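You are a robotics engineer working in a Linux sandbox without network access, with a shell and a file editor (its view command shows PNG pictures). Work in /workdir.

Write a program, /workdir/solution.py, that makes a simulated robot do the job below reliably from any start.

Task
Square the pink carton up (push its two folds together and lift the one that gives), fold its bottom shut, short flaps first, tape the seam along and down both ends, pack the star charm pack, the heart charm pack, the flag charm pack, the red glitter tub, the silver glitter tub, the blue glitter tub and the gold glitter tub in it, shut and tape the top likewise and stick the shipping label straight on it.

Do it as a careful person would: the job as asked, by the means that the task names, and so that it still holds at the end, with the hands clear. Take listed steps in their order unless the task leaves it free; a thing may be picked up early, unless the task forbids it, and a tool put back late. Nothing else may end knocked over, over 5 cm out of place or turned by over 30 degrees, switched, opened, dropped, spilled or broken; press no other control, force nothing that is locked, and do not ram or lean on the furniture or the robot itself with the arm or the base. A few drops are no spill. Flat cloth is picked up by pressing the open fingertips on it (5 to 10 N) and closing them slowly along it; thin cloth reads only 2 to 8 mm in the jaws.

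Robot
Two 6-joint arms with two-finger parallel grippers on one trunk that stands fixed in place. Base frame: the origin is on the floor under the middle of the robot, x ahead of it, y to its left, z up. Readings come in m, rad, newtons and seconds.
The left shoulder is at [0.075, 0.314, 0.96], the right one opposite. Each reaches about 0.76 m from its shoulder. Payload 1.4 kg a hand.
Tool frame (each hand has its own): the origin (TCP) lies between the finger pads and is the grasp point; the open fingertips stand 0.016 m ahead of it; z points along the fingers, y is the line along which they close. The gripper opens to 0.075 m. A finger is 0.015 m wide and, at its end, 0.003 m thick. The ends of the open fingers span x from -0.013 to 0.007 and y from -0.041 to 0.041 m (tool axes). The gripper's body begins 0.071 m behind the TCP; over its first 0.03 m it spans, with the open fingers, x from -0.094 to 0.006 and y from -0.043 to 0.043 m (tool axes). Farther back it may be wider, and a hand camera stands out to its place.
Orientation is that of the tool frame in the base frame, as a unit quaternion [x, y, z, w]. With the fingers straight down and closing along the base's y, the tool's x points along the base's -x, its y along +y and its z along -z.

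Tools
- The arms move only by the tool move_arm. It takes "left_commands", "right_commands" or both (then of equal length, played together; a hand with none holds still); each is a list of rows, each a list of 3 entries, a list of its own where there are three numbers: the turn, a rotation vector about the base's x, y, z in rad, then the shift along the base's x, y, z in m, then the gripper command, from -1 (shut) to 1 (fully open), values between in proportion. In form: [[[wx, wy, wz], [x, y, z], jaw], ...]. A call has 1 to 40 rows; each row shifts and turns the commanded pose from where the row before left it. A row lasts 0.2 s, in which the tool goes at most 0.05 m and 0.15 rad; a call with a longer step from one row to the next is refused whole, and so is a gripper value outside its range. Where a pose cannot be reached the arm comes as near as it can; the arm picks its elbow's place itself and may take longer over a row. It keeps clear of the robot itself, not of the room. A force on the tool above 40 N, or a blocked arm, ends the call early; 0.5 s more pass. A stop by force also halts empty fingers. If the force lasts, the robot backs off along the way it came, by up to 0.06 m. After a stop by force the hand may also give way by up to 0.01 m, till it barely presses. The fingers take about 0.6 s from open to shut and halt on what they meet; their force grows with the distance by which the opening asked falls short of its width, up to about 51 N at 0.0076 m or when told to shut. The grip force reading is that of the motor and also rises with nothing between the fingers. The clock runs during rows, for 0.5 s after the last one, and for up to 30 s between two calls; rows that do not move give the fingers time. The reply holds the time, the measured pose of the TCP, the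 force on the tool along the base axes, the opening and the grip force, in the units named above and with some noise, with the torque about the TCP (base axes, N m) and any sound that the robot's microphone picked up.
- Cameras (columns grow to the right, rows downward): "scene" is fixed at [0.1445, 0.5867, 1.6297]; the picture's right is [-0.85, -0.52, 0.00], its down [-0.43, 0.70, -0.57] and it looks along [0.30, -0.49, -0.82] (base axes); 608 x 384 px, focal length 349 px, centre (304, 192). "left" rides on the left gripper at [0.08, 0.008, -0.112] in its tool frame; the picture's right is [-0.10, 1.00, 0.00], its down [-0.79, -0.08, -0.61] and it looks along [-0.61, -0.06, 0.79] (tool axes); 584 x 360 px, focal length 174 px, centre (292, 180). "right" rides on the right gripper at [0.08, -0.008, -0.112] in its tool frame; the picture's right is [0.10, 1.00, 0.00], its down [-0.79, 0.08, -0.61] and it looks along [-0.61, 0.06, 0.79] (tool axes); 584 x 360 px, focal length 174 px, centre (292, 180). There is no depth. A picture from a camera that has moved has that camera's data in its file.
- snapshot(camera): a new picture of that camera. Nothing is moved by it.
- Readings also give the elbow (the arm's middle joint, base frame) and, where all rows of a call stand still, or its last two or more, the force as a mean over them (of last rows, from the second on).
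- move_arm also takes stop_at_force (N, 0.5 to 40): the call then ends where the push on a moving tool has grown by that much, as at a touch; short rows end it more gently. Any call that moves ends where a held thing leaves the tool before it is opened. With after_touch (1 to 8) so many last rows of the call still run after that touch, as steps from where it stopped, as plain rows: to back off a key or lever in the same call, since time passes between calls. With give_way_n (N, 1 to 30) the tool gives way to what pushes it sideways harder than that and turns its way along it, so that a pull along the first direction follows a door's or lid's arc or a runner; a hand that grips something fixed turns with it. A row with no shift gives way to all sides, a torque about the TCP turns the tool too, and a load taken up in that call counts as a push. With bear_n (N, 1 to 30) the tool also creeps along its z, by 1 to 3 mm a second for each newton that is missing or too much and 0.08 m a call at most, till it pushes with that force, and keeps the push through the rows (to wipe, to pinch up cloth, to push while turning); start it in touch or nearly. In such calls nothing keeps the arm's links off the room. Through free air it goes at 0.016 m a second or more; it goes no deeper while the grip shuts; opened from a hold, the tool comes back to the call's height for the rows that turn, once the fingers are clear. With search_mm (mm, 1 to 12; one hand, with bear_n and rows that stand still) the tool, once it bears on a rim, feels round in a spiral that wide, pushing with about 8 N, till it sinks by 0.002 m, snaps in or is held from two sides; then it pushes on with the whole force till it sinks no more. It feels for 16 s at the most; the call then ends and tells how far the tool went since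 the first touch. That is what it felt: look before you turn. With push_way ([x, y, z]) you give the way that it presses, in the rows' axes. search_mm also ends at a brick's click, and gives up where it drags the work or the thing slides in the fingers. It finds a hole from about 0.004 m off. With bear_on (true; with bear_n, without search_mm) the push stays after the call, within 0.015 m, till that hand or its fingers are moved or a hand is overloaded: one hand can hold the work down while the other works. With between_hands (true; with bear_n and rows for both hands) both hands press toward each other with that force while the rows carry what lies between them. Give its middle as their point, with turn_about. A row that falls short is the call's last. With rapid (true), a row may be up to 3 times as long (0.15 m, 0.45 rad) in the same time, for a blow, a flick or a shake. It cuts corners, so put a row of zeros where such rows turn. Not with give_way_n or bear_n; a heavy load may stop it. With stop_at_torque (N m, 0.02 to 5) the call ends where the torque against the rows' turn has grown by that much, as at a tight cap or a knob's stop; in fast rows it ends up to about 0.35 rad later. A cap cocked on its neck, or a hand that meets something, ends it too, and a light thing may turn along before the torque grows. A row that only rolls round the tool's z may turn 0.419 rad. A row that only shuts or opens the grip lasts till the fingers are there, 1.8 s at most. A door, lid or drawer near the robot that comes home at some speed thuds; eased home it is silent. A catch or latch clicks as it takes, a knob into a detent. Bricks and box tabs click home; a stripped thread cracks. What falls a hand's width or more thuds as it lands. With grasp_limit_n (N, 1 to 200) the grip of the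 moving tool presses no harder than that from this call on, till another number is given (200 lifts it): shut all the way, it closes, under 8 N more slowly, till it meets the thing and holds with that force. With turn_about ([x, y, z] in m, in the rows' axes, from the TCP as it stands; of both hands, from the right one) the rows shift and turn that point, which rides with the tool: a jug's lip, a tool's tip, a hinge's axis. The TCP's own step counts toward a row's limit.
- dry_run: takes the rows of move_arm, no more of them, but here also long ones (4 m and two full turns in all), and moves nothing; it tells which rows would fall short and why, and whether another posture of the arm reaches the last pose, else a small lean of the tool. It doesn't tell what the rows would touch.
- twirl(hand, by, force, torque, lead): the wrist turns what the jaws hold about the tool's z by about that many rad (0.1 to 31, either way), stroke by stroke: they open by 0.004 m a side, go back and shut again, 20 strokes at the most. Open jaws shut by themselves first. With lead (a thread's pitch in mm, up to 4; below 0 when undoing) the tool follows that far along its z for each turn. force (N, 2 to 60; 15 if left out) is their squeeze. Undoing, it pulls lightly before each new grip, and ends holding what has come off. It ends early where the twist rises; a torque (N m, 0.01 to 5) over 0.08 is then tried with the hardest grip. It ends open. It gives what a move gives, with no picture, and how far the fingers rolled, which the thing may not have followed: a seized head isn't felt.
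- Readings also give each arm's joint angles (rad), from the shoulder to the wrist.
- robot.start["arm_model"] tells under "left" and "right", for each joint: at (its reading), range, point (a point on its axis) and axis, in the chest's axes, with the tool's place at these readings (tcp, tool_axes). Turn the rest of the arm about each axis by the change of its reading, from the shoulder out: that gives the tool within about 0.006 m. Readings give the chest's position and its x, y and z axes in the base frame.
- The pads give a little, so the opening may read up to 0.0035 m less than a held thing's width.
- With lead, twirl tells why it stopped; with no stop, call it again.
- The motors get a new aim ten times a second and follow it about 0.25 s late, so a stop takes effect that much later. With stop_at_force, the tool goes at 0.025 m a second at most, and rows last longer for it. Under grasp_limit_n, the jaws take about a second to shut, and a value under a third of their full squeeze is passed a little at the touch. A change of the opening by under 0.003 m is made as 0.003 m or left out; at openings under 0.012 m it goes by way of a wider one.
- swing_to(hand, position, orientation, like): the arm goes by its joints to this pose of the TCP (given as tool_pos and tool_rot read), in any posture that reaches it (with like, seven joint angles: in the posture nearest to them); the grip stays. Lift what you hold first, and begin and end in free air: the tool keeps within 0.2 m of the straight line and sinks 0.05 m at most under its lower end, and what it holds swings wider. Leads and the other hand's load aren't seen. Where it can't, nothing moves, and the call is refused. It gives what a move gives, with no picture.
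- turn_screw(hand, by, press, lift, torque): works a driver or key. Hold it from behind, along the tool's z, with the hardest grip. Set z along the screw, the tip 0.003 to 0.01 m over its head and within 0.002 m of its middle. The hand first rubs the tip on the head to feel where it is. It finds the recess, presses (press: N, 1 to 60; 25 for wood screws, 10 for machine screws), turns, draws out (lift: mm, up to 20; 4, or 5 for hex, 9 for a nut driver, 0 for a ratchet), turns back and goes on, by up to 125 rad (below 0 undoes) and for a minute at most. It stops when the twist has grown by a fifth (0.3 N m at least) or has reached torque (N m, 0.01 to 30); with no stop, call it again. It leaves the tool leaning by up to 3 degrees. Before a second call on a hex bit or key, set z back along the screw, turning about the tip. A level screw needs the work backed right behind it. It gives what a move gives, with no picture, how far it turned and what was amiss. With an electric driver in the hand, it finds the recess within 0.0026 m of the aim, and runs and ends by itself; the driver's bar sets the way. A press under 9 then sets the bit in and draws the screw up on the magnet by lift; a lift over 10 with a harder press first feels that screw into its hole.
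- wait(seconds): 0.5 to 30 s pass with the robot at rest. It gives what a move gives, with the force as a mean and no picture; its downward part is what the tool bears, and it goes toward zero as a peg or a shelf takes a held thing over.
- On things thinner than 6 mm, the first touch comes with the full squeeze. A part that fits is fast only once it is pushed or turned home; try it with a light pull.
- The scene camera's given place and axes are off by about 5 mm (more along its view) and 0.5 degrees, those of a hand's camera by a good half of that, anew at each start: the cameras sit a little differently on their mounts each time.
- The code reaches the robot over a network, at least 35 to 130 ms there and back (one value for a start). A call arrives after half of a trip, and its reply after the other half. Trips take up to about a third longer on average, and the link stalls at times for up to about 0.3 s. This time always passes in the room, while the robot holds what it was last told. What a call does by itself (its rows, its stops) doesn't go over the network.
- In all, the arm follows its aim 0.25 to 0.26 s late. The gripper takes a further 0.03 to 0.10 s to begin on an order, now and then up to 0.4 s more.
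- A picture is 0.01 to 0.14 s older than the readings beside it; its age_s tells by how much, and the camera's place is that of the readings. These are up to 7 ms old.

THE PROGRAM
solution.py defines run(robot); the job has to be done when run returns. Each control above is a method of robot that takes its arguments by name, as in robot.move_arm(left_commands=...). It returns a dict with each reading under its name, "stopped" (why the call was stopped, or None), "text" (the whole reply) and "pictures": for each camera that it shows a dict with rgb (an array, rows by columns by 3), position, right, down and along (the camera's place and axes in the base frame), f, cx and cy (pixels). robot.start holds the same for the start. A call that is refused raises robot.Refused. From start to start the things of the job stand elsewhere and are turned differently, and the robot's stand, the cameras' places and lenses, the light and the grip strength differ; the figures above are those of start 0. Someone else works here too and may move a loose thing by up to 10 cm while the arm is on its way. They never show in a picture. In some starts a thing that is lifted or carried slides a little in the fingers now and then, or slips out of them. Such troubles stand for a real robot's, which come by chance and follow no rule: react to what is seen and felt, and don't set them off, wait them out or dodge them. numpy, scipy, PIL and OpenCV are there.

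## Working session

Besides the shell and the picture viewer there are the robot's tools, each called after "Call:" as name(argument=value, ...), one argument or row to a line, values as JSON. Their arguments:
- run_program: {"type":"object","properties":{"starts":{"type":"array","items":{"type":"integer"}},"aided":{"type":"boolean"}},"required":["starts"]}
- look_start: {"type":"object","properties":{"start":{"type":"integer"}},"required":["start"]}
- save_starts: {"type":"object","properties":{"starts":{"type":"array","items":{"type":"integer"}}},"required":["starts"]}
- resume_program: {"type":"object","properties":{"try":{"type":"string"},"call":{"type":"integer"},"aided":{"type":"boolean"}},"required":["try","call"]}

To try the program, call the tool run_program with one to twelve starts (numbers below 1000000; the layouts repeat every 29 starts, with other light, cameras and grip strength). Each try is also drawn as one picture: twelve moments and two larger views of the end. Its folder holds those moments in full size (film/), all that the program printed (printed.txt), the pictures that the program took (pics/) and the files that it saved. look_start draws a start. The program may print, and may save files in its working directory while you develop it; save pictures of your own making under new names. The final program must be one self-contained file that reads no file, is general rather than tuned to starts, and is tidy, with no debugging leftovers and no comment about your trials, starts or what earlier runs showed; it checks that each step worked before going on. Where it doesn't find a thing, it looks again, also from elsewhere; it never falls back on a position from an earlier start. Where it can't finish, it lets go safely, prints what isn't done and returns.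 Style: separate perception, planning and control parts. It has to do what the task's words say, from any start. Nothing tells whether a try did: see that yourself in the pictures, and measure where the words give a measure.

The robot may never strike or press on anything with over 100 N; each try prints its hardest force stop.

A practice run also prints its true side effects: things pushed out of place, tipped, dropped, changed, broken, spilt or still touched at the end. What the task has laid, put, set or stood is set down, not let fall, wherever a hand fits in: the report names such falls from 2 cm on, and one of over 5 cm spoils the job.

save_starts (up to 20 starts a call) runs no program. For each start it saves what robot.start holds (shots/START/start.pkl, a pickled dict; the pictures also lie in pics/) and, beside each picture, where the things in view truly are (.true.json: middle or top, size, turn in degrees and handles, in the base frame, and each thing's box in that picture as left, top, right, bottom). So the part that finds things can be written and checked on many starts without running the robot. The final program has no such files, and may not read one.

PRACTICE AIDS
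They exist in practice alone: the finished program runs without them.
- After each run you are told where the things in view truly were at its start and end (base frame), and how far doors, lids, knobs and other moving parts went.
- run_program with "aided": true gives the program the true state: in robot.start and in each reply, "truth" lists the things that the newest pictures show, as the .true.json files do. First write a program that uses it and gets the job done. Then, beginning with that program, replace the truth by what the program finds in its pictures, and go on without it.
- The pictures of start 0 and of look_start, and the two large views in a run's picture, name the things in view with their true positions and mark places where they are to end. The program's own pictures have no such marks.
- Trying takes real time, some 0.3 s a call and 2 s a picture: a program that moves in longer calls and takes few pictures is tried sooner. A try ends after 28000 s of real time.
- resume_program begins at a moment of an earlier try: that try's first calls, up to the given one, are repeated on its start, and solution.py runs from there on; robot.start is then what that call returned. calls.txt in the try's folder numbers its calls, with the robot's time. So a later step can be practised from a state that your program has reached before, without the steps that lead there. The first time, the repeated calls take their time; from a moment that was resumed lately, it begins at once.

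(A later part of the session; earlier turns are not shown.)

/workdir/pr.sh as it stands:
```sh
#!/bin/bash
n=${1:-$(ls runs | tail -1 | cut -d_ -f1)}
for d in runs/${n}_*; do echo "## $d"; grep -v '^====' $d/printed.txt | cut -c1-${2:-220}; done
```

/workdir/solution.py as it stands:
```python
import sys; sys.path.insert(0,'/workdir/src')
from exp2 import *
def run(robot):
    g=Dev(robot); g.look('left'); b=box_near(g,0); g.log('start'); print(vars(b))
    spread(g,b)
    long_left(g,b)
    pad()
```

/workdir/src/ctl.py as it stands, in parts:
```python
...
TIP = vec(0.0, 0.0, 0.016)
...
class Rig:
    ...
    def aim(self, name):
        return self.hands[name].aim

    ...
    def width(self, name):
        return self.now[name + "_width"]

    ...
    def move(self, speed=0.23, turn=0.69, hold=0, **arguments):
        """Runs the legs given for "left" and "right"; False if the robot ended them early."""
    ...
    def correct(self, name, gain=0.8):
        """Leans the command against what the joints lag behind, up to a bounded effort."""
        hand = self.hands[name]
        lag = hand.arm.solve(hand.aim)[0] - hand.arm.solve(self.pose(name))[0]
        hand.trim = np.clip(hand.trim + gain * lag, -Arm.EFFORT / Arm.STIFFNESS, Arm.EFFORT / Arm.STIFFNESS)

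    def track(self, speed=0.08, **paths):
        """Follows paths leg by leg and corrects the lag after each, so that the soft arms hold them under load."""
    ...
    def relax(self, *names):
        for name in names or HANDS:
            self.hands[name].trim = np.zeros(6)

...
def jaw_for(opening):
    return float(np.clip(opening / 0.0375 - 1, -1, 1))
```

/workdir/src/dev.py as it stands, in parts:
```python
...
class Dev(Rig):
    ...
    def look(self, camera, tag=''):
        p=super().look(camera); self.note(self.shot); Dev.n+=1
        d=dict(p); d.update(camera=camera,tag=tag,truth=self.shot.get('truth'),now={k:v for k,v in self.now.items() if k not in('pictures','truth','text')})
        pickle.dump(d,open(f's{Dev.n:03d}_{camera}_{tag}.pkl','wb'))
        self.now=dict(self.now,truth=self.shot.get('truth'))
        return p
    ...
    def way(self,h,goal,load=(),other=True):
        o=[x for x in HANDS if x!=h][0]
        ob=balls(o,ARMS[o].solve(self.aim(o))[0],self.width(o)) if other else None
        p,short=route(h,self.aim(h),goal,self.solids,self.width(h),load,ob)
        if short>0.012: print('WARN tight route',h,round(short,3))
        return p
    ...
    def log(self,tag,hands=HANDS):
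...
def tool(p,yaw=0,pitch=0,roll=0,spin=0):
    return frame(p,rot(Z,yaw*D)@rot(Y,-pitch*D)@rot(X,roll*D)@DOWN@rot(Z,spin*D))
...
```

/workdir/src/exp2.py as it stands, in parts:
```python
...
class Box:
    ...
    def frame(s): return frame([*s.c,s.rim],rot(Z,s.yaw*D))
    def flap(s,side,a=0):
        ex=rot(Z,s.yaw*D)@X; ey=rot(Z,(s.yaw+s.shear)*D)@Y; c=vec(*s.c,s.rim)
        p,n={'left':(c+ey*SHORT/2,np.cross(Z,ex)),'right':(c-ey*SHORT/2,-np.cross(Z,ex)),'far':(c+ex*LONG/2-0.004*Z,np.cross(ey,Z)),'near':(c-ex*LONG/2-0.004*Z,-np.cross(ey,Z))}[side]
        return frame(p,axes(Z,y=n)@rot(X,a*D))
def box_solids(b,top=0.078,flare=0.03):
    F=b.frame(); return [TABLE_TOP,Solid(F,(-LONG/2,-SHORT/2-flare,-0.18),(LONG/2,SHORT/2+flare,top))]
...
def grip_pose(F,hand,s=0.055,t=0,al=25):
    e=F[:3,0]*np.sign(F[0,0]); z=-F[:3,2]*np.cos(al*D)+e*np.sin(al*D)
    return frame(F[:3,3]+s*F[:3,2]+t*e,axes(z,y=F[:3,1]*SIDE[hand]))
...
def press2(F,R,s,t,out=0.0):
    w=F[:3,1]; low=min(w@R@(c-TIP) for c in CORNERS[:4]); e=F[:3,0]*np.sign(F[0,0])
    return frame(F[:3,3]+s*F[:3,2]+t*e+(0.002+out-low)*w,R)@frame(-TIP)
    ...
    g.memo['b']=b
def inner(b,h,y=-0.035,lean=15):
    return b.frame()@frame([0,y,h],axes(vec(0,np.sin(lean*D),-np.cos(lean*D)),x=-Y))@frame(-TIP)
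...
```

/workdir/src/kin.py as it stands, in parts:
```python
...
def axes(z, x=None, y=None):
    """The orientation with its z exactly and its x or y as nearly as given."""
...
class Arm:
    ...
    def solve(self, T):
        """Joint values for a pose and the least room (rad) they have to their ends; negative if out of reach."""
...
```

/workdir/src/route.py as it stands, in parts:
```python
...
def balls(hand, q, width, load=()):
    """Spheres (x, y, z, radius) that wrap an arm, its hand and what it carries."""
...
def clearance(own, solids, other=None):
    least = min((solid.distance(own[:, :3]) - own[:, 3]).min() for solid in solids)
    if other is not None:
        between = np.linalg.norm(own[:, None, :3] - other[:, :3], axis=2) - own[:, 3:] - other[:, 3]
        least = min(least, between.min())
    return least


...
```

```bash
cd /workdir; ./pr.sh 026 300 | grep -v '^ *\.*$'; ls runs/026_start6/pics | grep png
```

```text
## runs/026_start6
resumed True
[149.6] start  l(265,102,1038) e(-1,1,-1) F(0,0,0) T(-2.3,-0.6,1.6,-0.2,-0.2,0.1) r(423,-245,1011) e(6,2,-1) F(-4,0,0) T(-2.3,3.0,-5.1,0.7,-0.1,-0.2) | C[0.474, -0.062, 0.866] y170 t90 bbf=-11 btf=2 bw=93 fbf=-1 lbf=77 lw=87 rbf=73 rw=87
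{'c': array([ 0.4572, -0.136 ]), 'yaw': -10.0, 'shear': -2.799999999999997, 'rim': 0.917}
[154.8] in     r(446,-178,934) e(-5,-4,2) F(1,0,2) T(0.9,2.3,-1.4,-0.3,-0.1,-0.1) | C[0.474, -0.062, 0.866] y170 t90 bbf=-11 btf=2 bw=93 fbf=-1 lbf=77 rbf=73 rw=87
[161.4] open   r(448,-175,941) e(-2,0,8) F(-2,-1,16) T(0.3,5.5,3.9,-0.6,-0.1,-0.1) | C[0.475, -0.061, 0.866] y171 t90 bbf=-11 btf=1 bw=93 fbf=-1 lbf=70 rbf=66 rw=87
0.0707 0.0
[162.3] down   r(448,-175,936) e(-2,0,12) F(-2,0,25) T(-0.1,7.2,5.6,-0.8,-0.1,-0.1) | C[0.475, -0.061, 0.866] y171 t90 bbf=-11 btf=1 bw=93 fbf=-1 lbf=73 rbf=70 rw=87
0.0683 0.1
[163.1] down   r(449,-175,919) e(-2,0,2) F(-2,-1,16) T(-0.4,6.1,7.4,-0.9,-0.2,-0.2) | C[0.475, -0.06, 0.866] y171 t90 bbf=-11 bw=93 fbf=-2 lbf=90 rbf=85 rw=87
0.0613 0.0
[164.0] down   r(453,-174,905) e(3,0,-5) F(2,-1,14) T(-0.2,0.4,8.7,-0.8,-0.2,-0.1) | C[0.477, -0.059, 0.888] y172 t89 bbf=-12 bw=93 fbf=-2 lbf=122 rbf=100 rw=87
0.0742 0.0
[167.5] left5  l(473,-49,991) e(2,1,1) F(-6,7,-1) T(0.1,-0.2,2.5,-0.3,0.0,0.1) r(454,-175,904) e(4,0,-6) F(1,-2,11) T(0.1,0.3,7.9,-0.7,-0.2,-0.0) | C[0.479, -0.06, 0.888] y171 t89 bbf=-12 bw=93 fbf=3 ftf=7 lbf=123 rbf=100 rw=87
[168.5] left20 l(475,-59,989) e(7,8,1) F(-3,8,-2) T(3.4,3.3,-2.7,-0.1,-0.3,0.2) r(456,-179,904) e(5,-4,-7) F(0,-3,9) T(0.8,-0.3,7.8,-0.7,-0.5,-0.0) | C[0.481, -0.064, 0.89] y171 t90 bbf=-9 bw=93 fbf=6 ftf=7 lbf=123 rbf=101 rw=87
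STOP None [('left hand ou', 'row 2 (row 2: the arm would meet the other arm; short by 0.006 m and 0.0 rad)')]
[169.6] left35 l(471,-71,983) e(0,0,0) F(-4,11,0) T(0.0,0.0,0.0,0.0,0.0,0.0) r(457,-183,902) e(7,-9,-9) F(1,-6,6) T(0.0,0.0,0.0,0.0,0.0,0.0) | C[0.48, -0.07, 0.892] y170 t92 bbf=-3 btf=1 bw=91 fbf=9 ftf=7 lbf=123 rbf=103 rw=89
STOP stopped in row 1 (left hand): the arm was blocked (hand on something outside); the command [('left hand ou', 'row 1 (row 1: the arm would meet the other arm; short by 0.011 m and 0.017 rad)'), ('right hand o', 'row 1 (row 1: the arm would meet the other arm; short by 0.007 m and 0.035 rad)')]
[170.4] left50 l(473,-68,982) e(0,0,0) F(5,-1,3) T(0.0,0.0,0.0,0.0,0.0,0.0) r(458,-186,902) e(0,0,0) F(-5,-4,-2) T(0.0,0.0,0.0,0.0,0.0,0.0) | C[0.48, -0.072, 0.892] y170 t92 bbf=-3 btf=2 bw=91 fbf=5 ftf=7 lbf=122 rbf=104 rw=89
[171.3] eased  l(469,-68,983) e(3,5,-3) F(5,-3,2) T(0.1,-1.2,0.3,-0.1,-0.5,0.0) r(456,-186,902) e(-1,0,0) F(-6,-3,-1) T(0.2,-0.6,0.9,-0.1,0.0,-0.0) | C[0.476, -0.072, 0.892] y170 t92 bbf=-3 btf=2 bw=90 fbf=5 ftf=7 lbf=123 rbf=104 rw=90
157_left.png
160_right.png
163_right.png
165_left.png
167_left.png
169_left.png
170_right.png
173_scene.png
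175_scene.png
177_scene.png
179_scene.png
181_right.png
```

```bash
cd /workdir; python3 - <<'EOF'
s=open('/workdir/src/exp2.py').read()
s=s[:s.index('def inner(')]+'''def inner(b,h,y=-0.025,lean=28):
    return b.frame()@frame([0,y,h],axes(vec(0,np.sin(lean*D),-np.cos(lean*D)),x=-Y))@frame(-TIP)
def spread(g,b,w=0.066):
    g.solids=box_solids(b)
    A=inner(b,0.085,0.0,15); A=frame(A[:3,3],rot(Y,-10*D)@A[:3,:3])
    g.move(right=[0.2]+g.way('right',A)); g.move(right=[inner(b,0.035,-0.015,20),inner(b,0.0,lean=22)],speed=0.1); g.correct('right'); g.log('in',['right'])
    for h in (0,-0.01,-0.02,-0.03,-0.04):
        g.track(right=[(inner(b,h),jaw_for(w))]); g.look('left'); g.log('down',['right']); print(g.width('right'))
def long_left(g,b,top=50,t=-0.03):
    R=tool([0,0,0],yaw=b.yaw-60,pitch=48)[:3,:3]
    P=lambda a,out=0,s=0.06: press2(b.flap('left',a),R,s,t,out)
    g.move(left=[-1]+g.way('left',P(0,0.03,0.08))+[P(0,0.012)]); g.correct('left')
    for a in (5,20,35,45,top):
        g.track(left=[P(a)]); g.look('scene'); g.log(f'left{a}')
    g.relax(); g.move(left=P(25)); g.look('right'); g.log('eased')
    g.move(right=[0.0,0.0,0.0,inner(b,0.03,lean=20),inner(b,0.09,-0.03,20)]); g.look('left'); g.look('right'); g.log('out')
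'''
open('/workdir/src/exp2.py','w').write(s)
EOF
time timeout 100 python3 fk.py 025_start6 149.6
```

```text
resumed True time 168 0 warnings
real	0m1.347s
user	0m0.914s
sys	0m0.157s
```

Call:
resume_program(
  try="025_start6",
  call=124,
  aided=true,
)

```text
start 6: the program ran to its end; ended at 170 s after 29 calls; force stops 0; side effects: none; picture: runs/027_start6/film.png
truly, at the start (base frame, m): pink carton middle [0.425, -0.185, 0.742], turned -90.0 degrees; star charm pack middle [0.478, 0.131, 0.753], turned -69.0 degrees; pink carton inside top [0.38, -0.185, 0.818], turned -90.0 degrees; heart charm pack middle [0.355, 0.06, 0.753], turned -59.0 degrees; flag charm pack middle [0.457, -0.022, 0.753], turned -179.0 degrees; red glitter tub middle [0.265, -0.044, 0.758], turned -135.0 degrees; silver glitter tub middle [0.473, 0.048, 0.758], turned -3.0 degrees; blue glitter tub middle [0.278, 0.086, 0.758], turned 88.0 degrees; gold glitter tub middle [0.552, 0.169, 0.758], turned 70.0 degrees; shipping label middle [0.573, 0.07, 0.815], turned -90.0 degrees; pink carton left bottom flap middle [0.34, -0.15, 0.748], turned to 0.0 degrees (shut 90.0, open 0.0); pink carton front bottom flap middle [0.336, -0.185, 0.742], turned to 0.0 degrees (shut 90.0, open 0.0); pink carton left wall middle [0.425, -0.15, 0.748], turned to 2.0 degrees (shut 90.0, open 0.0); pink carton back bottom flap middle [0.336, -0.335, 0.751], turned to 0.0 degrees (shut 90.0, open 0.0); pink carton left top flap middle [0.51, -0.15, 0.748], turned to 0.0 degrees (shut 90.0, open 0.0); pink carton back wall middle [0.425, -0.335, 0.751], turned to 178.0 degrees (shut 90.0, open 0.0)
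truly, at the end (base frame, m): pink carton middle [0.453, -0.077, 0.866], turned -176.0 degrees; star charm pack middle [0.478, 0.131, 0.753], turned -69.0 degrees; pink carton inside top [0.458, -0.154, 0.911], turned -176.0 degrees; flag charm pack middle [0.465, 0.011, 0.753], turned 174.0 degrees; red glitter tub middle [0.265, -0.044, 0.758], turned -135.0 degrees; silver glitter tub middle [0.474, 0.056, 0.758], turned -2.0 degrees; blue glitter tub middle [0.278, 0.086, 0.758], turned 88.0 degrees; gold glitter tub middle [0.552, 0.169, 0.758], turned 70.0 degrees; shipping label middle [0.573, 0.07, 0.815], turned -90.0 degrees; pink carton front bottom flap middle [0.453, -0.078, 0.955], turned to 1.4 degrees (shut 90.0, open 0.0); pink carton back bottom flap middle [0.458, -0.231, 0.955], turned to -0.7 degrees (shut 90.0, open 0.0); pink carton right bottom flap middle [0.38, -0.161, 0.924], turned to 73.7 degrees (shut 90.0, open 0.0); pink carton left bottom flap middle [0.529, -0.147, 0.92], turned to 79.8 degrees (shut 90.0, open 0.0); pink carton back wall middle [0.458, -0.231, 0.866], turned to 92.4 degrees (shut 90.0, open 0.0); pink carton right wall middle [0.344, -0.162, 0.866], turned to 87.6 degrees (shut 90.0, open 0.0); pink carton front top flap middle [0.453, -0.082, 0.778], turned to 6.5 degrees (shut 90.0, open 0.0)
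truly, parts that move: pink carton left bottom flap turns from 90 (shut) to 0 (open) degrees: 0 at the start, 0 to 112.9 on the way, 79.8 at the end; pink carton front bottom flap turns from 90 (shut) to 0 (open) degrees: 0 at the start, -3.3 to 11.7 on the way, 1.4 at the end; pink carton left wall turns from 90 (shut) to 0 (open) degrees: 2 at the start, 2 to 87.7 on the way, 87.2 at the end; pink carton back bottom flap turns from 90 (shut) to 0 (open) degrees: 0 at the start, -12 to 9.4 on the way, -0.7 at the end; pink carton left top flap turns from 90 (shut) to 0 (open) degrees: 0 at the start, 0 to 0 on the way, 0 at the end; pink carton back wall turns from 90 (shut) to 0 (open) degrees: 178 at the start, 92.3 to 178 on the way, 92.4 at the end; pink carton right bottom flap turns from 90 (shut) to 0 (open) degrees: 73.2 at the start, 70.8 to 112 on the way, 73.7 at the end; pink carton right wall turns from 90 (shut) to 0 (open) degrees: 87.2 at the start, 87 to 87.7 on the way, 87.6 at the end
                                                                                                                                                                                                                                                                                                                                                                                                                                                                                                                                                                                                                                                                                                                                                                                                                                                                                                                                                                                                                                                                                                                                                                                                                                                                                                                                                                                                                                   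                                                                                                                                                                                                                                                                                                                                                                                                                                                                                                                                                                                                                                                                                                                                                                                                                                                                                                                                                                                                                                                                                                                                                               .
```

```bash
cd /workdir; ./pr.sh 027 300 | grep -v '^ *\.*$'
```

```text
## runs/027_start6
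resumed True
[149.6] start  l(265,102,1038) e(-1,1,-1) F(0,0,0) T(-2.3,-0.6,1.6,-0.2,-0.2,0.1) r(423,-245,1011) e(6,2,-1) F(-4,0,0) T(-2.3,3.0,-5.1,0.7,-0.1,-0.2) | C[0.474, -0.062, 0.866] y170 t90 bbf=-11 bw=93 fbf=-1 lbf=77 lw=87 rbf=73 rw=87
{'c': array([ 0.4572, -0.136 ]), 'yaw': -10.0, 'shear': -2.799999999999997, 'rim': 0.917}
[155.0] in     r(446,-171,931) e(-6,-5,-1) F(6,2,0) T(0.5,1.1,-2.3,-0.3,-0.2,-0.1) | C[0.474, -0.062, 0.866] y170 t90 bbf=-11 bw=93 fbf=-1 lbf=77 lw=87 rbf=73 rw=87
[155.9] down   r(450,-169,934) e(-2,-1,3) F(3,1,5) T(0.5,1.0,2.2,-0.6,-0.2,-0.2) | C[0.475, -0.061, 0.866] y170 t90 bbf=-11 bw=93 fbf=-1 lbf=75 lw=87 rbf=71 rw=87
0.065
[156.8] down   r(450,-164,927) e(-1,4,6) F(-2,0,17) T(-0.4,3.6,4.4,-0.7,0.0,-0.3) | C[0.475, -0.058, 0.866] y170 t90 bbf=-11 bw=93 fbf=-2 lbf=78 lw=87 rbf=75 rw=87
0.0622
[157.7] down   r(452,-163,920) e(0,5,8) F(-5,0,26) T(0.3,7.5,6.1,-0.7,0.4,-0.4) | C[0.476, -0.055, 0.865] y170 t90 bbf=-11 bw=93 fbf=-3 lbf=82 lw=87 rbf=80 rw=87
0.0605
[158.5] down   r(452,-165,895) e(1,3,-6) F(-2,-2,1) T(-0.3,2.4,2.9,-0.4,0.5,-0.4) | C[0.477, -0.058, 0.874] y170 t90 bbf=-11 bw=93 fbf=-1 lbf=112 lw=87 rbf=104 rw=87
0.0646
[159.4] down   r(457,-168,889) e(5,0,-2) F(1,1,7) T(-0.1,0.2,5.6,-0.2,0.4,-0.2) | C[0.481, -0.059, 0.871] y171 t90 bbf=-10 bw=93 fbf=-1 lbf=112 lw=87 rbf=107 rw=87
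0.0653
[162.6] left5  l(440,-43,987) e(0,1,-1) F(-4,5,-2) T(0.4,2.9,-2.7,-0.3,0.1,0.1) r(458,-169,888) e(6,-1,-3) F(0,1,6) T(-0.3,0.7,3.2,-0.0,0.3,-0.2) | C[0.481, -0.061, 0.87] y171 t90 bbf=-8 bw=93 fbf=1 lbf=111 rbf=108 rw=87
[163.7] left20 l(440,-57,984) e(2,4,-2) F(-4,5,-2) T(1.6,2.3,-2.2,-0.4,-0.1,0.2) r(459,-173,886) e(8,-5,-5) F(4,-2,3) T(0.4,0.1,2.0,0.0,-0.0,-0.0) | C[0.484, -0.066, 0.871] y170 t92 bbf=-4 btf=1 bw=93 fbf=5 lbf=111 rbf=110 rw=87
[164.7] left35 l(437,-70,977) e(2,6,-2) F(-4,8,0) T(2.3,3.1,-1.9,-0.6,-0.4,0.2) r(458,-179,885) e(7,-11,-7) F(1,-4,4) T(0.8,0.4,1.1,-0.1,-0.4,-0.1) | C[0.483, -0.072, 0.876] y170 t94 bbf=-1 btf=2 bw=93 fbf=10 lbf=111 rbf=111 rw=87
[165.6] left45 l(436,-80,972) e(2,4,-1) F(-4,10,1) T(2.9,3.2,-0.6,-0.8,-0.7,0.2) r(458,-182,884) e(6,-14,-7) F(1,-6,3) T(1.2,0.9,-0.1,-0.1,-0.6,-0.0) | C[0.478, -0.077, 0.883] y172 t97 bbf=5 bw=93 fbf=12 lbf=112 lw=87 rbf=111 rw=87
[166.5] left50 l(436,-87,972) e(3,1,2) F(0,7,5) T(2.6,3.9,0.5,-0.7,-0.8,0.2) r(457,-184,884) e(6,-16,-8) F(1,-6,3) T(1.4,0.1,1.3,-0.2,-0.7,-0.0) | C[0.474, -0.081, 0.89] y174 t99 bbf=9 bw=93 fbf=11 lbf=112 lw=87 rbf=112 rw=87
[167.5] eased  l(438,-68,983) e(2,-1,-1) F(1,-2,-2) T(-0.9,0.1,-2.8,0.3,-0.2,-0.2) r(458,-178,884) e(6,-10,-7) F(0,-1,6) T(0.1,0.6,0.5,-0.1,-0.4,-0.0) | C[0.474, -0.075, 0.884] y174 t97 bbf=4 btf=3 bw=93 fbf=1 ftf=6 lbf=112 rbf=112 rw=87
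[169.8] out    l(436,-65,981) e(-1,1,-3) F(2,-2,-2) T(-0.5,-0.2,-1.9,-0.0,-0.2,-0.1) r(454,-169,1024) e(3,2,2) F(-6,-1,-3) T(0.1,8.5,-11.5,0.7,0.1,0.0) | C[0.453, -0.077, 0.866] y-176 t90 bw=92 fbf=1 lbf=80 rbf=74 rw=88
```

```bash
cd /workdir
python3 - <<'EOF'
s=open('/workdir/src/exp2.py').read()
s=s[:s.index('def inner(')]+'''def inner(b,h,y=-0.015,lean=22):
    return b.frame()@frame([0,y,h],axes(vec(0,np.sin(lean*D),-np.cos(lean*D)),x=-Y))@frame(-TIP)
def spread(g,b,w=0.066):
    g.solids=box_solids(b)
    A=inner(b,0.085,0.0,15); A=frame(A[:3,3],rot(Y,-10*D)@A[:3,:3])
    g.move(right=[0.2]+g.way('right',A)); g.move(right=[inner(b,0.035),inner(b,0.0)],speed=0.1); g.correct('right'); g.log('in',['right'])
    g.move(right=[(inner(b,0),jaw_for(w))],hold=1); g.move(right=[(inner(b,-0.02),-12*Z),(inner(b,-0.046),-10*Z)],speed=0.04,hold=1); g.look('left'); g.log('down',['right']); print(g.width('right'))
def flap_push(b,side,a,s=0.06,k=0.017): return -b.flap(side,a)[:3,1]*k*(0.4*a+4.2)/s
def long_left(g,b,top=55,t=-0.02):
    R=tool([0,0,0],yaw=b.yaw-60,pitch=48)[:3,:3]
    P=lambda a,out=0,s=0.06: press2(b.flap('left',a),R,s,t,out)
    g.move(left=[-1]+g.way('left',P(0,0.03,0.08))+[P(0,0.012)]); g.correct('left')
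    H=g.aim('right')
    for a in (5,15,25,35,45,top):
        f=flap_push(b,'left',a); g.track(left=[(P(a),f)],right=[(H,-10*Z-f*[1,1,0])]); g.hands['right'].trim*=0.6; g.look('scene'); g.log(f'left{a}')
    g.relax(); g.move(left=P(25),right=(H,-10*Z)); g.look('right'); g.log('eased')
    g.move(right=[0.0,0.0,0.0,inner(b,0.03,lean=20),inner(b,0.09,-0.03,20)]); g.look('left'); g.look('right'); g.log('out')
def shut_long(g,b,t=-0.02):
    R={'left':tool([0,0,0],yaw=b.yaw-60,pitch=42)[:3,:3],'right':tool([0,0,0],yaw=b.yaw,pitch=15,roll=35)[:3,:3]}
    P=lambda h,a,out=0,s=0.056: press2(b.flap(h,a),R[h],s,t,out)
    g.solids=box_solids(b); g.move(right=[-1]+g.way('right',P('right',-11,0.03,0.1))+[P('right',-11,0.012)]); g.log('ready')
    for h in HANDS: g.correct(h)
    for l,r in ((25,-5),(33,12),(42,30),(52,48),(65,65),(78,78),(90,90)):
        g.track(left=[(P('left',l),flap_push(b,'left',l)*min(1,(l-25)/25))],right=[(P('right',r),flap_push(b,'right',r))]); g.look('scene'); g.log(f'at{r}')
    g.look('left'); g.look('right')
    g.memo['b']=b
'''
open('/workdir/src/exp2.py','w').write(s)
EOF
sed -i 's/    long_left(g,b)/    long_left(g,b); shut_long(g,b if "fake" in os.getcwd() else box_near(g,0))/' solution.py
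time timeout 100 python3 fk.py 025_start6 149.6
```

```text
resumed True time 178 0 warnings
real	0m1.412s
user	0m1.143s
sys	0m0.131s
```

Call:
resume_program(
  try="025_start6",
  call=124,
  aided=true,
)

```text
start 6: the program ran to its end; ended at 183 s after 41 calls; force stops 3, the hardest at 51 N; side effects: parcel back is still touched; parcel back bottom is still touched; parcel front bottom is still touched; picture: runs/028_start6/film.png
truly, at the start (base frame, m): pink carton middle [0.425, -0.185, 0.742], turned -90.0 degrees; star charm pack middle [0.478, 0.131, 0.753], turned -69.0 degrees; pink carton inside top [0.38, -0.185, 0.818], turned -90.0 degrees; heart charm pack middle [0.355, 0.06, 0.753], turned -59.0 degrees; flag charm pack middle [0.457, -0.022, 0.753], turned -179.0 degrees; red glitter tub middle [0.265, -0.044, 0.758], turned -135.0 degrees; silver glitter tub middle [0.473, 0.048, 0.758], turned -3.0 degrees; blue glitter tub middle [0.278, 0.086, 0.758], turned 88.0 degrees; gold glitter tub middle [0.552, 0.169, 0.758], turned 70.0 degrees; shipping label middle [0.573, 0.07, 0.815], turned -90.0 degrees; pink carton left bottom flap middle [0.34, -0.15, 0.748], turned to 0.0 degrees (shut 90.0, open 0.0); pink carton front bottom flap middle [0.336, -0.185, 0.742], turned to 0.0 degrees (shut 90.0, open 0.0); pink carton left wall middle [0.425, -0.15, 0.748], turned to 2.0 degrees (shut 90.0, open 0.0); pink carton back bottom flap middle [0.336, -0.335, 0.751], turned to 0.0 degrees (shut 90.0, open 0.0); pink carton left top flap middle [0.51, -0.15, 0.748], turned to 0.0 degrees (shut 90.0, open 0.0); pink carton back wall middle [0.425, -0.335, 0.751], turned to 178.0 degrees (shut 90.0, open 0.0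)
truly, at the end (base frame, m): pink carton middle [0.475, -0.091, 0.866], turned 169.0 degrees; star charm pack middle [0.478, 0.131, 0.753], turned -69.0 degrees; pink carton inside top [0.46, -0.166, 0.911], turned 169.0 degrees; heart charm pack middle [0.355, 0.06, 0.753], turned -59.0 degrees; flag charm pack middle [0.465, 0.011, 0.753], turned 174.0 degrees; red glitter tub middle [0.265, -0.044, 0.758], turned -135.0 degrees; silver glitter tub middle [0.474, 0.056, 0.758], turned -2.0 degrees; gold glitter tub middle [0.552, 0.169, 0.758], turned 70.0 degrees; shipping label middle [0.573, 0.07, 0.815], turned -90.0 degrees; pink carton front bottom flap middle [0.474, -0.099, 0.954], turned to 12.8 degrees (shut 90.0, open 0.0); pink carton back wall middle [0.444, -0.241, 0.866], turned to 90.3 degrees (shut 90.0, open 0.0); pink carton back bottom flap middle [0.446, -0.235, 0.955], turned to 9.1 degrees (shut 90.0, open 0.0); pink carton right bottom flap middle [0.387, -0.151, 0.922], turned to 76.7 degrees (shut 90.0, open 0.0); pink carton left bottom flap middle [0.533, -0.181, 0.921], turned to 78.3 degrees (shut 90.0, open 0.0); pink carton right wall middle [0.35, -0.144, 0.866], turned to 89.7 degrees (shut 90.0, open 0.0); pink carton back top flap middle [0.445, -0.241, 0.778], turned to 1.6 degrees (shut 90.0, open 0.0)
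truly, parts that move: pink carton left bottom flap turns from 90 (shut) to 0 (open) degrees: 0 at the start, 0 to 117 on the way, 78.3 at the end; pink carton front bottom flap turns from 90 (shut) to 0 (open) degrees: 0 at the start, -1.5 to 15.2 on the way, 12.8 at the end; pink carton left wall turns from 90 (shut) to 0 (open) degrees: 2 at the start, 2 to 87.4 on the way, 87.3 at the end; pink carton back bottom flap turns from 90 (shut) to 0 (open) degrees: 0 at the start, -12.3 to 13.3 on the way, 9.1 at the end; pink carton left top flap turns from 90 (shut) to 0 (open) degrees: 0 at the start, 0 to 0 on the way, 0 at the end; pink carton back wall turns from 90 (shut) to 0 (open) degrees: 178 at the start, 89.9 to 178 on the way, 90.3 at the end; pink carton right bottom flap turns from 90 (shut) to 0 (open) degrees: 73.2 at the start, 73 to 107 on the way, 76.7 at the end; pink carton right wall turns from 90 (shut) to 0 (open) degrees: 87.2 at the start, 87.1 to 90.1 on the way, 89.7 at the end
                                                                                                                                                                                                                                                                                                                                                                                                                                                                                                                                                                                                                                                                                                                                                                                                                                                                                                                                                                                                                                                                                                                                                                                                                                                                                                                                                                                                                                  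                                                                                                                                                                                                                                                                                                                                                                                                                                                                                                                                                                                                                                                                                                                                                                                                                                                                                                                                                                                                                                                                                                                                                                .
```

```bash
cd /workdir; ./pr.sh 028 300 | grep -v '^ *\.*$'
```

```text
## runs/028_start6
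resumed True
[149.6] start  l(265,102,1038) e(-1,1,-1) F(0,0,0) T(-2.3,-0.6,1.6,-0.2,-0.2,0.1) r(423,-245,1011) e(6,2,-1) F(-4,0,0) T(-2.3,3.0,-5.1,0.7,-0.1,-0.2) | C[0.474, -0.062, 0.866] y170 t90 bbf=-11 bw=93 fbf=-1 lbf=77 lw=87 rbf=73 rw=87
{'c': array([ 0.4572, -0.136 ]), 'yaw': -10.0, 'shear': -2.799999999999997, 'rim': 0.917}
[155.0] in     r(450,-161,934) e(-4,-4,3) F(0,0,1) T(1.3,2.7,-0.2,-0.3,-0.1,-0.0) | C[0.474, -0.062, 0.866] y170 t90 bbf=-11 bw=93 fbf=-1 lbf=77 lw=87 rbf=73 rw=87
[158.2] down   r(449,-161,883) e(-5,-5,-2) F(3,1,18) T(0.6,2.1,6.8,-0.6,-0.1,-0.0) | C[0.468, -0.061, 0.866] y171 t90 bbf=-12 bw=93 fbf=-2 lbf=114 lw=87 rbf=105 rw=87
0.0658
[161.4] left5  l(448,-46,988) e(-2,-1,0) F(-3,3,-1) T(0.6,-0.5,0.1,-0.2,0.0,0.1) r(449,-160,883) e(-5,-3,-3) F(-6,-2,13) T(0.1,3.1,4.8,-0.7,-0.4,0.1) | C[0.468, -0.061, 0.866] y171 t90 bbf=-12 bw=93 fbf=1 lbf=114 lw=87 rbf=105 rw=87
[162.3] left15 l(450,-56,986) e(2,1,-1) F(-4,7,-1) T(2.9,-0.8,-0.5,-0.2,-0.0,0.2) r(449,-160,884) e(-5,-4,-2) F(1,0,16) T(0.1,2.0,5.0,-0.9,-0.6,0.1) | C[0.468, -0.062, 0.867] y171 t90 bbf=-12 bw=93 fbf=6 lbf=114 lw=87 rbf=105 rw=87
[163.5] left25 l(448,-66,985) e(2,1,1) F(-3,7,-1) T(2.0,0.2,1.7,-0.2,-0.4,0.2) r(448,-161,885) e(-6,-5,-1) F(4,-3,14) T(0.9,2.4,3.9,-1.1,-0.8,0.1) | C[0.467, -0.064, 0.87] y171 t91 bbf=-10 bw=93 fbf=11 lbf=115 lw=87 rbf=105 rw=87
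[164.4] left35 l(444,-72,976) e(-1,6,-3) F(-2,10,0) T(3.3,2.4,-0.2,-0.4,-0.6,0.2) r(448,-164,885) e(-5,-7,-1) F(1,-6,12) T(2.1,3.2,3.0,-1.2,-1.0,0.2) | C[0.467, -0.066, 0.874] y171 t93 bbf=-7 bw=93 fbf=14 lbf=115 lw=87 rbf=105 rw=87
[165.5] left45 l(441,-79,967) e(-2,8,-6) F(3,7,6) T(3.7,4.0,-2.8,-0.6,-0.9,0.3) r(448,-166,884) e(-5,-9,-2) F(-2,-7,12) T(2.6,3.3,2.5,-1.3,-1.3,0.1) | C[0.466, -0.073, 0.878] y171 t95 bw=93 fbf=15 lbf=116 lw=87 rbf=105 rw=87
[166.4] left55 l(440,-86,958) e(-2,7,-8) F(-2,13,1) T(4.0,2.8,-0.9,-0.8,-1.0,0.3) r(449,-166,884) e(-4,-9,-2) F(-10,-10,7) T(2.6,2.4,3.1,-1.3,-1.4,0.0) | C[0.464, -0.085, 0.883] y171 t97 bbf=13 bw=93 fbf=8 lbf=117 lw=87 rbf=107 rw=87
[167.4] eased  l(451,-70,983) e(5,-2,-2) F(0,-1,-2) T(0.2,-3.5,1.9,0.3,-0.2,-0.1) r(448,-167,883) e(-5,-10,-2) F(5,1,13) T(0.3,3.7,1.8,-0.2,-0.4,0.0) | C[0.464, -0.084, 0.882] y171 t97 bbf=13 btf=6 bw=93 fbf=3 ftf=7 rbf=107 rw=87
[169.9] out    l(450,-68,982) e(4,0,-2) F(1,-2,-2) T(0.5,-2.9,1.2,0.1,-0.1,-0.1) r(459,-174,1020) e(8,-3,-2) F(-5,-1,-2) T(2.9,3.1,-7.9,0.8,-0.1,-0.0) | C[0.469, -0.084, 0.866] y173 t90 bbf=2 bw=92 fbf=2 lbf=78 rbf=76 rw=88
[173.9] ready  l(450,-68,982) e(4,0,-2) F(1,-1,0) T(0.6,-3.4,2.7,0.1,-0.1,-0.1) r(413,-268,979) e(-5,0,-2) F(4,-1,1) T(-0.3,-1.5,0.5,-0.4,-0.1,0.1) | C[0.469, -0.084, 0.866] y173 t90 bbf=2 bw=92 fbf=2 lbf=78 rbf=76 rw=88
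[174.9] at-5   l(445,-91,987) e(2,-1,5) F(-4,5,-2) T(2.1,0.9,-0.6,0.3,0.2,0.1) r(421,-252,985) e(2,-2,0) F(2,-2,0) T(2.1,-2.9,2.6,-0.3,-0.1,0.2) | C[0.469, -0.099, 0.866] y172 t90 bbf=6 bw=91 fbf=5 lbf=78 rbf=75 rw=89
[176.0] at12   l(441,-89,975) e(-1,9,-4) F(-5,10,0) T(2.7,0.9,0.8,-0.4,-0.5,0.3) r(422,-237,986) e(1,-4,0) F(4,-8,3) T(3.7,-1.1,2.8,-0.4,-0.5,0.4) | C[0.469, -0.092, 0.866] y170 t90 bbf=12 bw=90 fbf=10 lbf=77 rbf=76 rw=90
[177.2] at30   l(443,-85,966) e(2,21,-7) F(-4,17,5) T(5.9,4.2,-0.5,-1.2,-1.6,0.4) r(423,-228,976) e(0,-12,-5) F(0,-15,11) T(6.1,0.7,3.1,-0.5,-1.4,0.5) | C[0.47, -0.086, 0.864] y170 t89 bbf=12 bw=90 fbf=11 lbf=77 rbf=76 rw=90
[178.2] at48   l(445,-84,957) e(5,30,-10) F(-1,28,11) T(9.9,3.6,6.5,-2.5,-3.0,0.5) r(423,-221,962) e(-2,-20,-8) F(-2,-26,16) T(9.0,3.1,4.9,-0.9,-2.6,0.9) | C[0.471, -0.08, 0.863] y170 t89 bbf=12 bw=90 fbf=12 lbf=77 rbf=76 rw=90
STOP stopped in row 2 (right hand): the force on the tool passed its limit at 40 N (the reading []
[179.5] at65   l(448,-78,956) e(0,0,0) F(2,6,4) T(0.0,0.0,0.0,0.0,0.0,0.0) r(424,-229,947) e(0,0,0) F(2,-7,4) T(0.0,0.0,0.0,0.0,0.0,0.0) | C[0.471, -0.081, 0.863] y170 t89 bbf=11 bw=90 fbf=12 lbf=78 rbf=76 rw=90
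STOP stopped in row 5 (left hand): the force on the tool passed its limit at 51 N (the readings []
[181.3] at78   l(452,-81,953) e(0,0,0) F(-2,7,5) T(0.0,0.0,0.0,0.0,0.0,0.0) r(423,-235,929) e(0,0,0) F(-3,-5,-2) T(0.0,0.0,0.0,0.0,0.0,0.0) | C[0.474, -0.085, 0.865] y169 t89 bbf=2 bw=90 fbf=12 lbf=78 rbf=76 rw=90
STOP stopped in row 5 (left hand): the force on the tool passed its limit at 50 N (the readings []
[183.0] at90   l(456,-87,947) e(0,0,0) F(-4,9,4) T(0.0,0.0,0.0,0.0,0.0,0.0) r(420,-239,912) e(0,0,0) F(-3,-4,1) T(0.0,0.0,0.0,0.0,0.0,0.0) | C[0.475, -0.091, 0.866] y169 t90 bbf=9 bw=90 fbf=13 lbf=78 rbf=77 rw=90
```

```bash
cd /workdir; cat > t1.py <<'EOF'
import sys; sys.path.insert(0,'src')
from exp2 import *
def hold_pose(b,hand,h,y=0.015,lean=22):
    s=SIDE[hand]
    return b.frame()@frame([0,s*y,h],axes(vec(0,-s*np.sin(lean*D),-np.cos(lean*D)),x=s*Y))@frame(-TIP)
def room(h,T): return ARMS[h].solve(T)[1]
def B(h,T,w): return balls(h,ARMS[h].solve(T)[0],w)
for c in ((0.40,-0.10),(0.40,-0.14),(0.42,-0.12),(0.42,-0.18),(0.44,-0.15)):
  for yaw in (0,-15):
    b=Box(c,yaw)
    print(c,yaw,'hold',[[round(room(h,hold_pose(b,h,z)),2) for z in (-0.05,0.03,0.085)] for h in HANDS])
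    for h,o in (('left','right'),('right','left')):
        for al in (45,):
            G=lambda a: grip_pose(b.flap(h,a),h,s=0.05,t=-0.085,al=al)
            print('    ',h,al,[round(room(h,G(a)),2) for a in (-10,0,30,50,70)],'clear',[round(clearance(B(h,G(a),0.004),[TABLE_TOP],B(o,hold_pose(b,o,-0.045),0.066)),3) for a in (0,20,35)])
EOF
python3 t1.py
```

```text
(0.4, -0.1) 0 hold [[np.float64(0.52), np.float64(0.09), np.float64(-0.31)], [np.float64(0.69), np.float64(0.38), np.float64(0.16)]]
     left 45 [np.float64(0.95), np.float64(0.77), np.float64(0.01), np.float64(-0.32), np.float64(-0.67)] clear [np.float64(0.05), np.float64(0.027), np.float64(-0.024)]
     right 45 [np.float64(0.63), np.float64(0.71), np.float64(0.65), np.float64(0.38), np.float64(-0.06)] clear [np.float64(0.05), np.float64(0.027), np.float64(0.014)]
(0.4, -0.1) -15 hold [[np.float64(0.36), np.float64(-0.19), np.float64(-0.41)], [np.float64(0.81), np.float64(0.5), np.float64(0.28)]]
     left 45 [np.float64(1.03), np.float64(1.05), np.float64(0.61), np.float64(0.21), np.float64(-0.1)] clear [np.float64(0.05), np.float64(0.027), np.float64(0.014)]
     right 45 [np.float64(0.7), np.float64(0.76), np.float64(0.25), np.float64(-0.13), np.float64(-0.51)] clear [np.float64(0.05), np.float64(0.027), np.float64(-0.012)]
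(0.4, -0.14) 0 hold [[np.float64(0.25), np.float64(-0.28), np.float64(-0.51)], [np.float64(0.67), np.float64(0.36), np.float64(0.14)]]
     left 45 [np.float64(0.92), np.float64(0.68), np.float64(-0.17), np.float64(-0.64), np.float64(-1.02)] clear [np.float64(0.05), np.float64(0.019), np.float64(-0.014)]
     right 45 [np.float64(0.59), np.float64(0.65), np.float64(0.67), np.float64(0.44), np.float64(0.14)] clear [np.float64(0.05), np.float64(0.027), np.float64(0.014)]
(0.4, -0.14) -15 hold [[np.float64(-0.14), np.float64(-0.39), np.float64(-0.61)], [np.float64(0.79), np.float64(0.48), np.float64(0.26)]]
     left 45 [np.float64(1.15), np.float64(0.99), np.float64(0.46), np.float64(-0.09), np.float64(-0.43)] clear [np.float64(0.05), np.float64(0.027), np.float64(0.014)]
     right 45 [np.float64(0.63), np.float64(0.75), np.float64(0.37), np.float64(0.02), np.float64(-0.35)] clear [np.float64(0.049), np.float64(0.024), np.float64(0.009)]
(0.42, -0.12) 0 hold [[np.float64(0.26), np.float64(-0.28), np.float64(-0.5)], [np.float64(0.64), np.float64(0.34), np.float64(0.11)]]
     left 45 [np.float64(0.97), np.float64(0.76), np.float64(-0.12), np.float64(-0.51), np.float64(-0.89)] clear [np.float64(0.05), np.float64(0.027), np.float64(-0.022)]
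     right 45 [np.float64(0.65), np.float64(0.71), np.float64(0.67), np.float64(0.44), np.float64(0.12)] clear [np.float64(0.05), np.float64(0.027), np.float64(0.014)]
(0.42, -0.12) -15 hold [[np.float64(-0.15), np.float64(-0.39), np.float64(-0.62)], [np.float64(0.77), np.float64(0.46), np.float64(0.24)]]
     left 45 [np.float64(1.15), np.float64(1.03), np.float64(0.58), np.float64(0.15), np.float64(-0.27)] clear [np.float64(0.05), np.float64(0.027), np.float64(0.014)]
     right 45 [np.float64(0.69), np.float64(0.82), np.float64(0.37), np.float64(-0.01), np.float64(-0.43)] clear [np.float64(0.048), np.float64(0.024), np.float64(0.001)]
(0.42, -0.18) 0 hold [[np.float64(-0.36), np.float64(-0.61), np.float64(-0.83)], [np.float64(0.6), np.float64(0.3), np.float64(0.07)]]
     left 45 [np.float64(0.86), np.float64(0.59), np.float64(-0.5), np.float64(-1.03), np.float64(-1.44)] clear [np.float64(0.05), np.float64(0.017), np.float64(0.012)]
     right 45 [np.float64(0.62), np.float64(0.65), np.float64(0.75), np.float64(0.45), np.float64(0.22)] clear [np.float64(0.057), np.float64(0.029), np.float64(0.009)]
(0.42, -0.18) -15 hold [[np.float64(-0.48), np.float64(-0.72), np.float64(-0.95)], [np.float64(0.73), np.float64(0.43), np.float64(0.2)]]
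     left 45 [np.float64(1.1), np.float64(0.93), np.float64(0.28), np.float64(-0.37), np.float64(-0.79)] clear [np.float64(0.05), np.float64(0.027), np.float64(0.008)]
     right 45 [np.float64(0.6), np.float64(0.7), np.float64(0.57), np.float64(0.24), np.float64(-0.17)] clear [np.float64(0.05), np.float64(0.021), np.float64(-0.002)]
(0.44, -0.15) 0 hold [[np.float64(-0.3), np.float64(-0.54), np.float64(-0.77)], [np.float64(0.58), np.float64(0.28), np.float64(0.04)]]
     left 45 [np.float64(0.94), np.float64(0.7), np.float64(-0.3), np.float64(-0.8), np.float64(-1.21)] clear [np.float64(0.05), np.float64(0.018), np.float64(-0.001)]
     right 45 [np.float64(0.67), np.float64(0.72), np.float64(0.73), np.float64(0.45), np.float64(0.22)] clear [np.float64(0.053), np.float64(0.026), np.float64(0.007)]
(0.44, -0.15) -15 hold [[np.float64(-0.42), np.float64(-0.66), np.float64(-0.89)], [np.float64(0.72), np.float64(0.42), np.float64(0.18)]]
     left 45 [np.float64(1.14), np.float64(0.99), np.float64(0.48), np.float64(-0.15), np.float64(-0.53)] clear [np.float64(0.05), np.float64(0.027), np.float64(0.014)]
     right 45 [np.float64(0.68), np.float64(0.79), np.float64(0.53), np.float64(0.16), np.float64(-0.29)] clear [np.float64(0.046), np.float64(0.018), np.float64(-0.003)]
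```

```bash
cd /workdir; cat > t1.py <<'EOF'
import sys; sys.path.insert(0,'src')
from exp2 import *
def room(h,T): return round(float(ARMS[h].solve(T)[1]),2)
def B(h,T,w): return balls(h,ARMS[h].solve(T)[0],w)
def gp(b,side,a,al=45,end=1,s=0.05,t=0.085):
    F=b.flap(side,a); e=b.frame()[:3,0]*end; z=-F[:3,2]*np.cos(al*D)+e*np.sin(al*D)
    return frame(F[:3,3]+s*F[:3,2]-t*e,axes(z,x=-e))
for c in ((0.40,-0.12),(0.42,-0.14),(0.44,-0.16),(0.42,-0.2)):
  for yaw in (-90,-65,-45,-25,0):
    b=Box(c,yaw)
    print(c,yaw,'hold',[room('right',inner(b,z)) for z in (-0.05,0.03,0.085)],'L',[room('left',gp(b,'left',a)) for a in (0,30,50,70)],'R',[room('right',gp(b,'right',a)) for a in (0,30,50,70)],'R-',[room('right',gp(b,'right',a,end=-1)) for a in (0,30,50,70)],[round(float(clearance(B('left',gp(b,'left',a),0.004),[TABLE_TOP],B('right',inner(b,-0.045),0.066))),3) for a in (20,35,50)])
EOF
python3 t1.py
```

```text
(0.4, -0.12) -90 hold [0.91, 0.6, 0.38] L [0.57, 1.09, 0.92, 0.61] R [-0.78, -0.54, -0.82, -1.03] R- [0.37, -0.15, -0.51, -0.88] [0.027, 0.014, 0.01]
(0.4, -0.12) -65 hold [0.98, 0.67, 0.45] L [1.06, 1.1, 0.91, 0.73] R [-0.23, -0.9, -0.42, -0.66] R- [-0.13, -0.67, -0.31, -0.55] [0.027, 0.014, 0.01]
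(0.4, -0.12) -45 hold [0.95, 0.64, 0.42] L [1.2, 1.02, 0.69, 0.42] R [0.14, -0.37, -0.78, -0.25] R- [-0.49, -0.36, -0.67, -0.89] [0.027, 0.014, 0.01]
(0.4, -0.12) -25 hold [0.86, 0.56, 0.33] L [1.13, 0.73, 0.45, 0.21] R [0.58, 0.05, -0.31, -0.65] R- [-0.26, -0.68, -0.93, -1.12] [0.027, 0.014, 0.01]
(0.4, -0.12) 0 hold [0.68, 0.37, 0.15] L [0.73, -0.13, -0.48, -0.84] R [0.68, 0.66, 0.44, 0.03] R- [-0.73, -0.93, -1.07, -1.19] [0.027, -0.025, 0.002]
(0.42, -0.14) -90 hold [0.92, 0.61, 0.39] L [0.25, 1.1, 0.95, 0.66] R [-0.71, -0.55, -0.85, -1.07] R- [0.3, -0.25, -0.64, -0.15] [0.027, 0.014, 0.01]
(0.42, -0.14) -65 hold [0.97, 0.66, 0.44] L [1.02, 1.23, 1.03, 0.77] R [-0.17, -0.81, -0.41, -0.66] R- [-0.21, -0.12, -0.45, -0.7] [0.027, 0.014, 0.01]
(0.42, -0.14) -45 hold [0.93, 0.62, 0.4] L [1.17, 1.03, 0.7, 0.44] R [0.23, -0.31, -0.72, -0.22] R- [-0.62, -0.5, -0.81, -1.03] [0.027, 0.014, 0.01]
(0.42, -0.14) -25 hold [0.83, 0.52, 0.3] L [1.12, 0.74, 0.46, 0.21] R [0.69, 0.15, -0.22, -0.59] R- [-0.41, -0.81, -1.05, -1.23] [0.027, 0.014, 0.01]
(0.42, -0.14) 0 hold [0.63, 0.33, 0.1] L [0.71, -0.19, -0.68, -1.07] R [0.69, 0.69, 0.44, 0.25] R- [-0.87, -1.04, -1.16, -1.27] [0.02, -0.011, 0.011]
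(0.44, -0.16) -90 hold [0.92, 0.62, 0.39] L [-0.23, 1.1, 0.95, 0.71] R [-0.66, -0.57, -0.89, -1.12] R- [0.23, -0.35, -0.85, -0.32] [0.027, 0.014, 0.01]
(0.44, -0.16) -65 hold [0.96, 0.65, 0.43] L [0.93, 1.34, 1.12, 0.82] R [-0.1, -0.77, -0.42, -0.67] R- [-0.3, -0.27, -0.61, -0.86] [0.027, 0.014, 0.01]
(0.44, -0.16) -45 hold [0.9, 0.6, 0.38] L [1.13, 1.04, 0.72, 0.46] R [0.33, -0.25, -0.67, -0.21] R- [-0.13, -0.65, -0.96, -1.18] [0.027, 0.014, 0.01]
(0.44, -0.16) -25 hold [0.79, 0.49, 0.26] L [1.09, 0.75, 0.47, 0.21] R [0.78, 0.26, -0.13, -0.53] R- [-0.57, -0.95, -1.18, -1.36] [0.027, 0.014, 0.01]
(0.44, -0.16) 0 hold [0.58, 0.28, 0.04] L [0.67, -0.38, -0.89, -1.31] R [0.71, 0.74, 0.45, 0.22] R- [-1.01, -1.15, -1.26, -1.36] [0.015, 0.004, 0.022]
(0.42, -0.2) -90 hold [0.97, 0.65, 0.43] L [-0.24, 1.07, 1.0, 0.75] R [-0.45, -0.26, -0.55, -0.77] R- [0.1, -0.38, -0.75, -0.2] [0.027, 0.014, 0.01]
(0.42, -0.2) -65 hold [0.98, 0.67, 0.45] L [0.88, 1.24, 1.04, 0.82] R [-0.01, -0.49, -0.98, -0.33] R- [-0.36, -0.15, -0.45, -0.68] [0.027, 0.014, 0.01]
(0.42, -0.2) -45 hold [0.92, 0.6, 0.38] L [1.11, 0.98, 0.66, 0.4] R [0.39, -0.11, -0.45, -0.77] R- [-0.73, -0.48, -0.75, -0.95] [0.027, 0.014, 0.01]
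(0.42, -0.2) -25 hold [0.79, 0.48, 0.26] L [1.02, 0.62, 0.09, -0.36] R [0.74, 0.36, 0.01, -0.35] R- [-0.43, -0.73, -0.93, -1.08] [0.027, 0.014, 0.01]
(0.42, -0.2) 0 hold [0.58, 0.28, 0.05] L [0.52, -0.66, -1.21, -1.64] R [0.64, 0.69, 0.46, 0.21] R- [-0.82, -0.89, -0.96, -1.03] [0.023, 0.02, 0.043]
```

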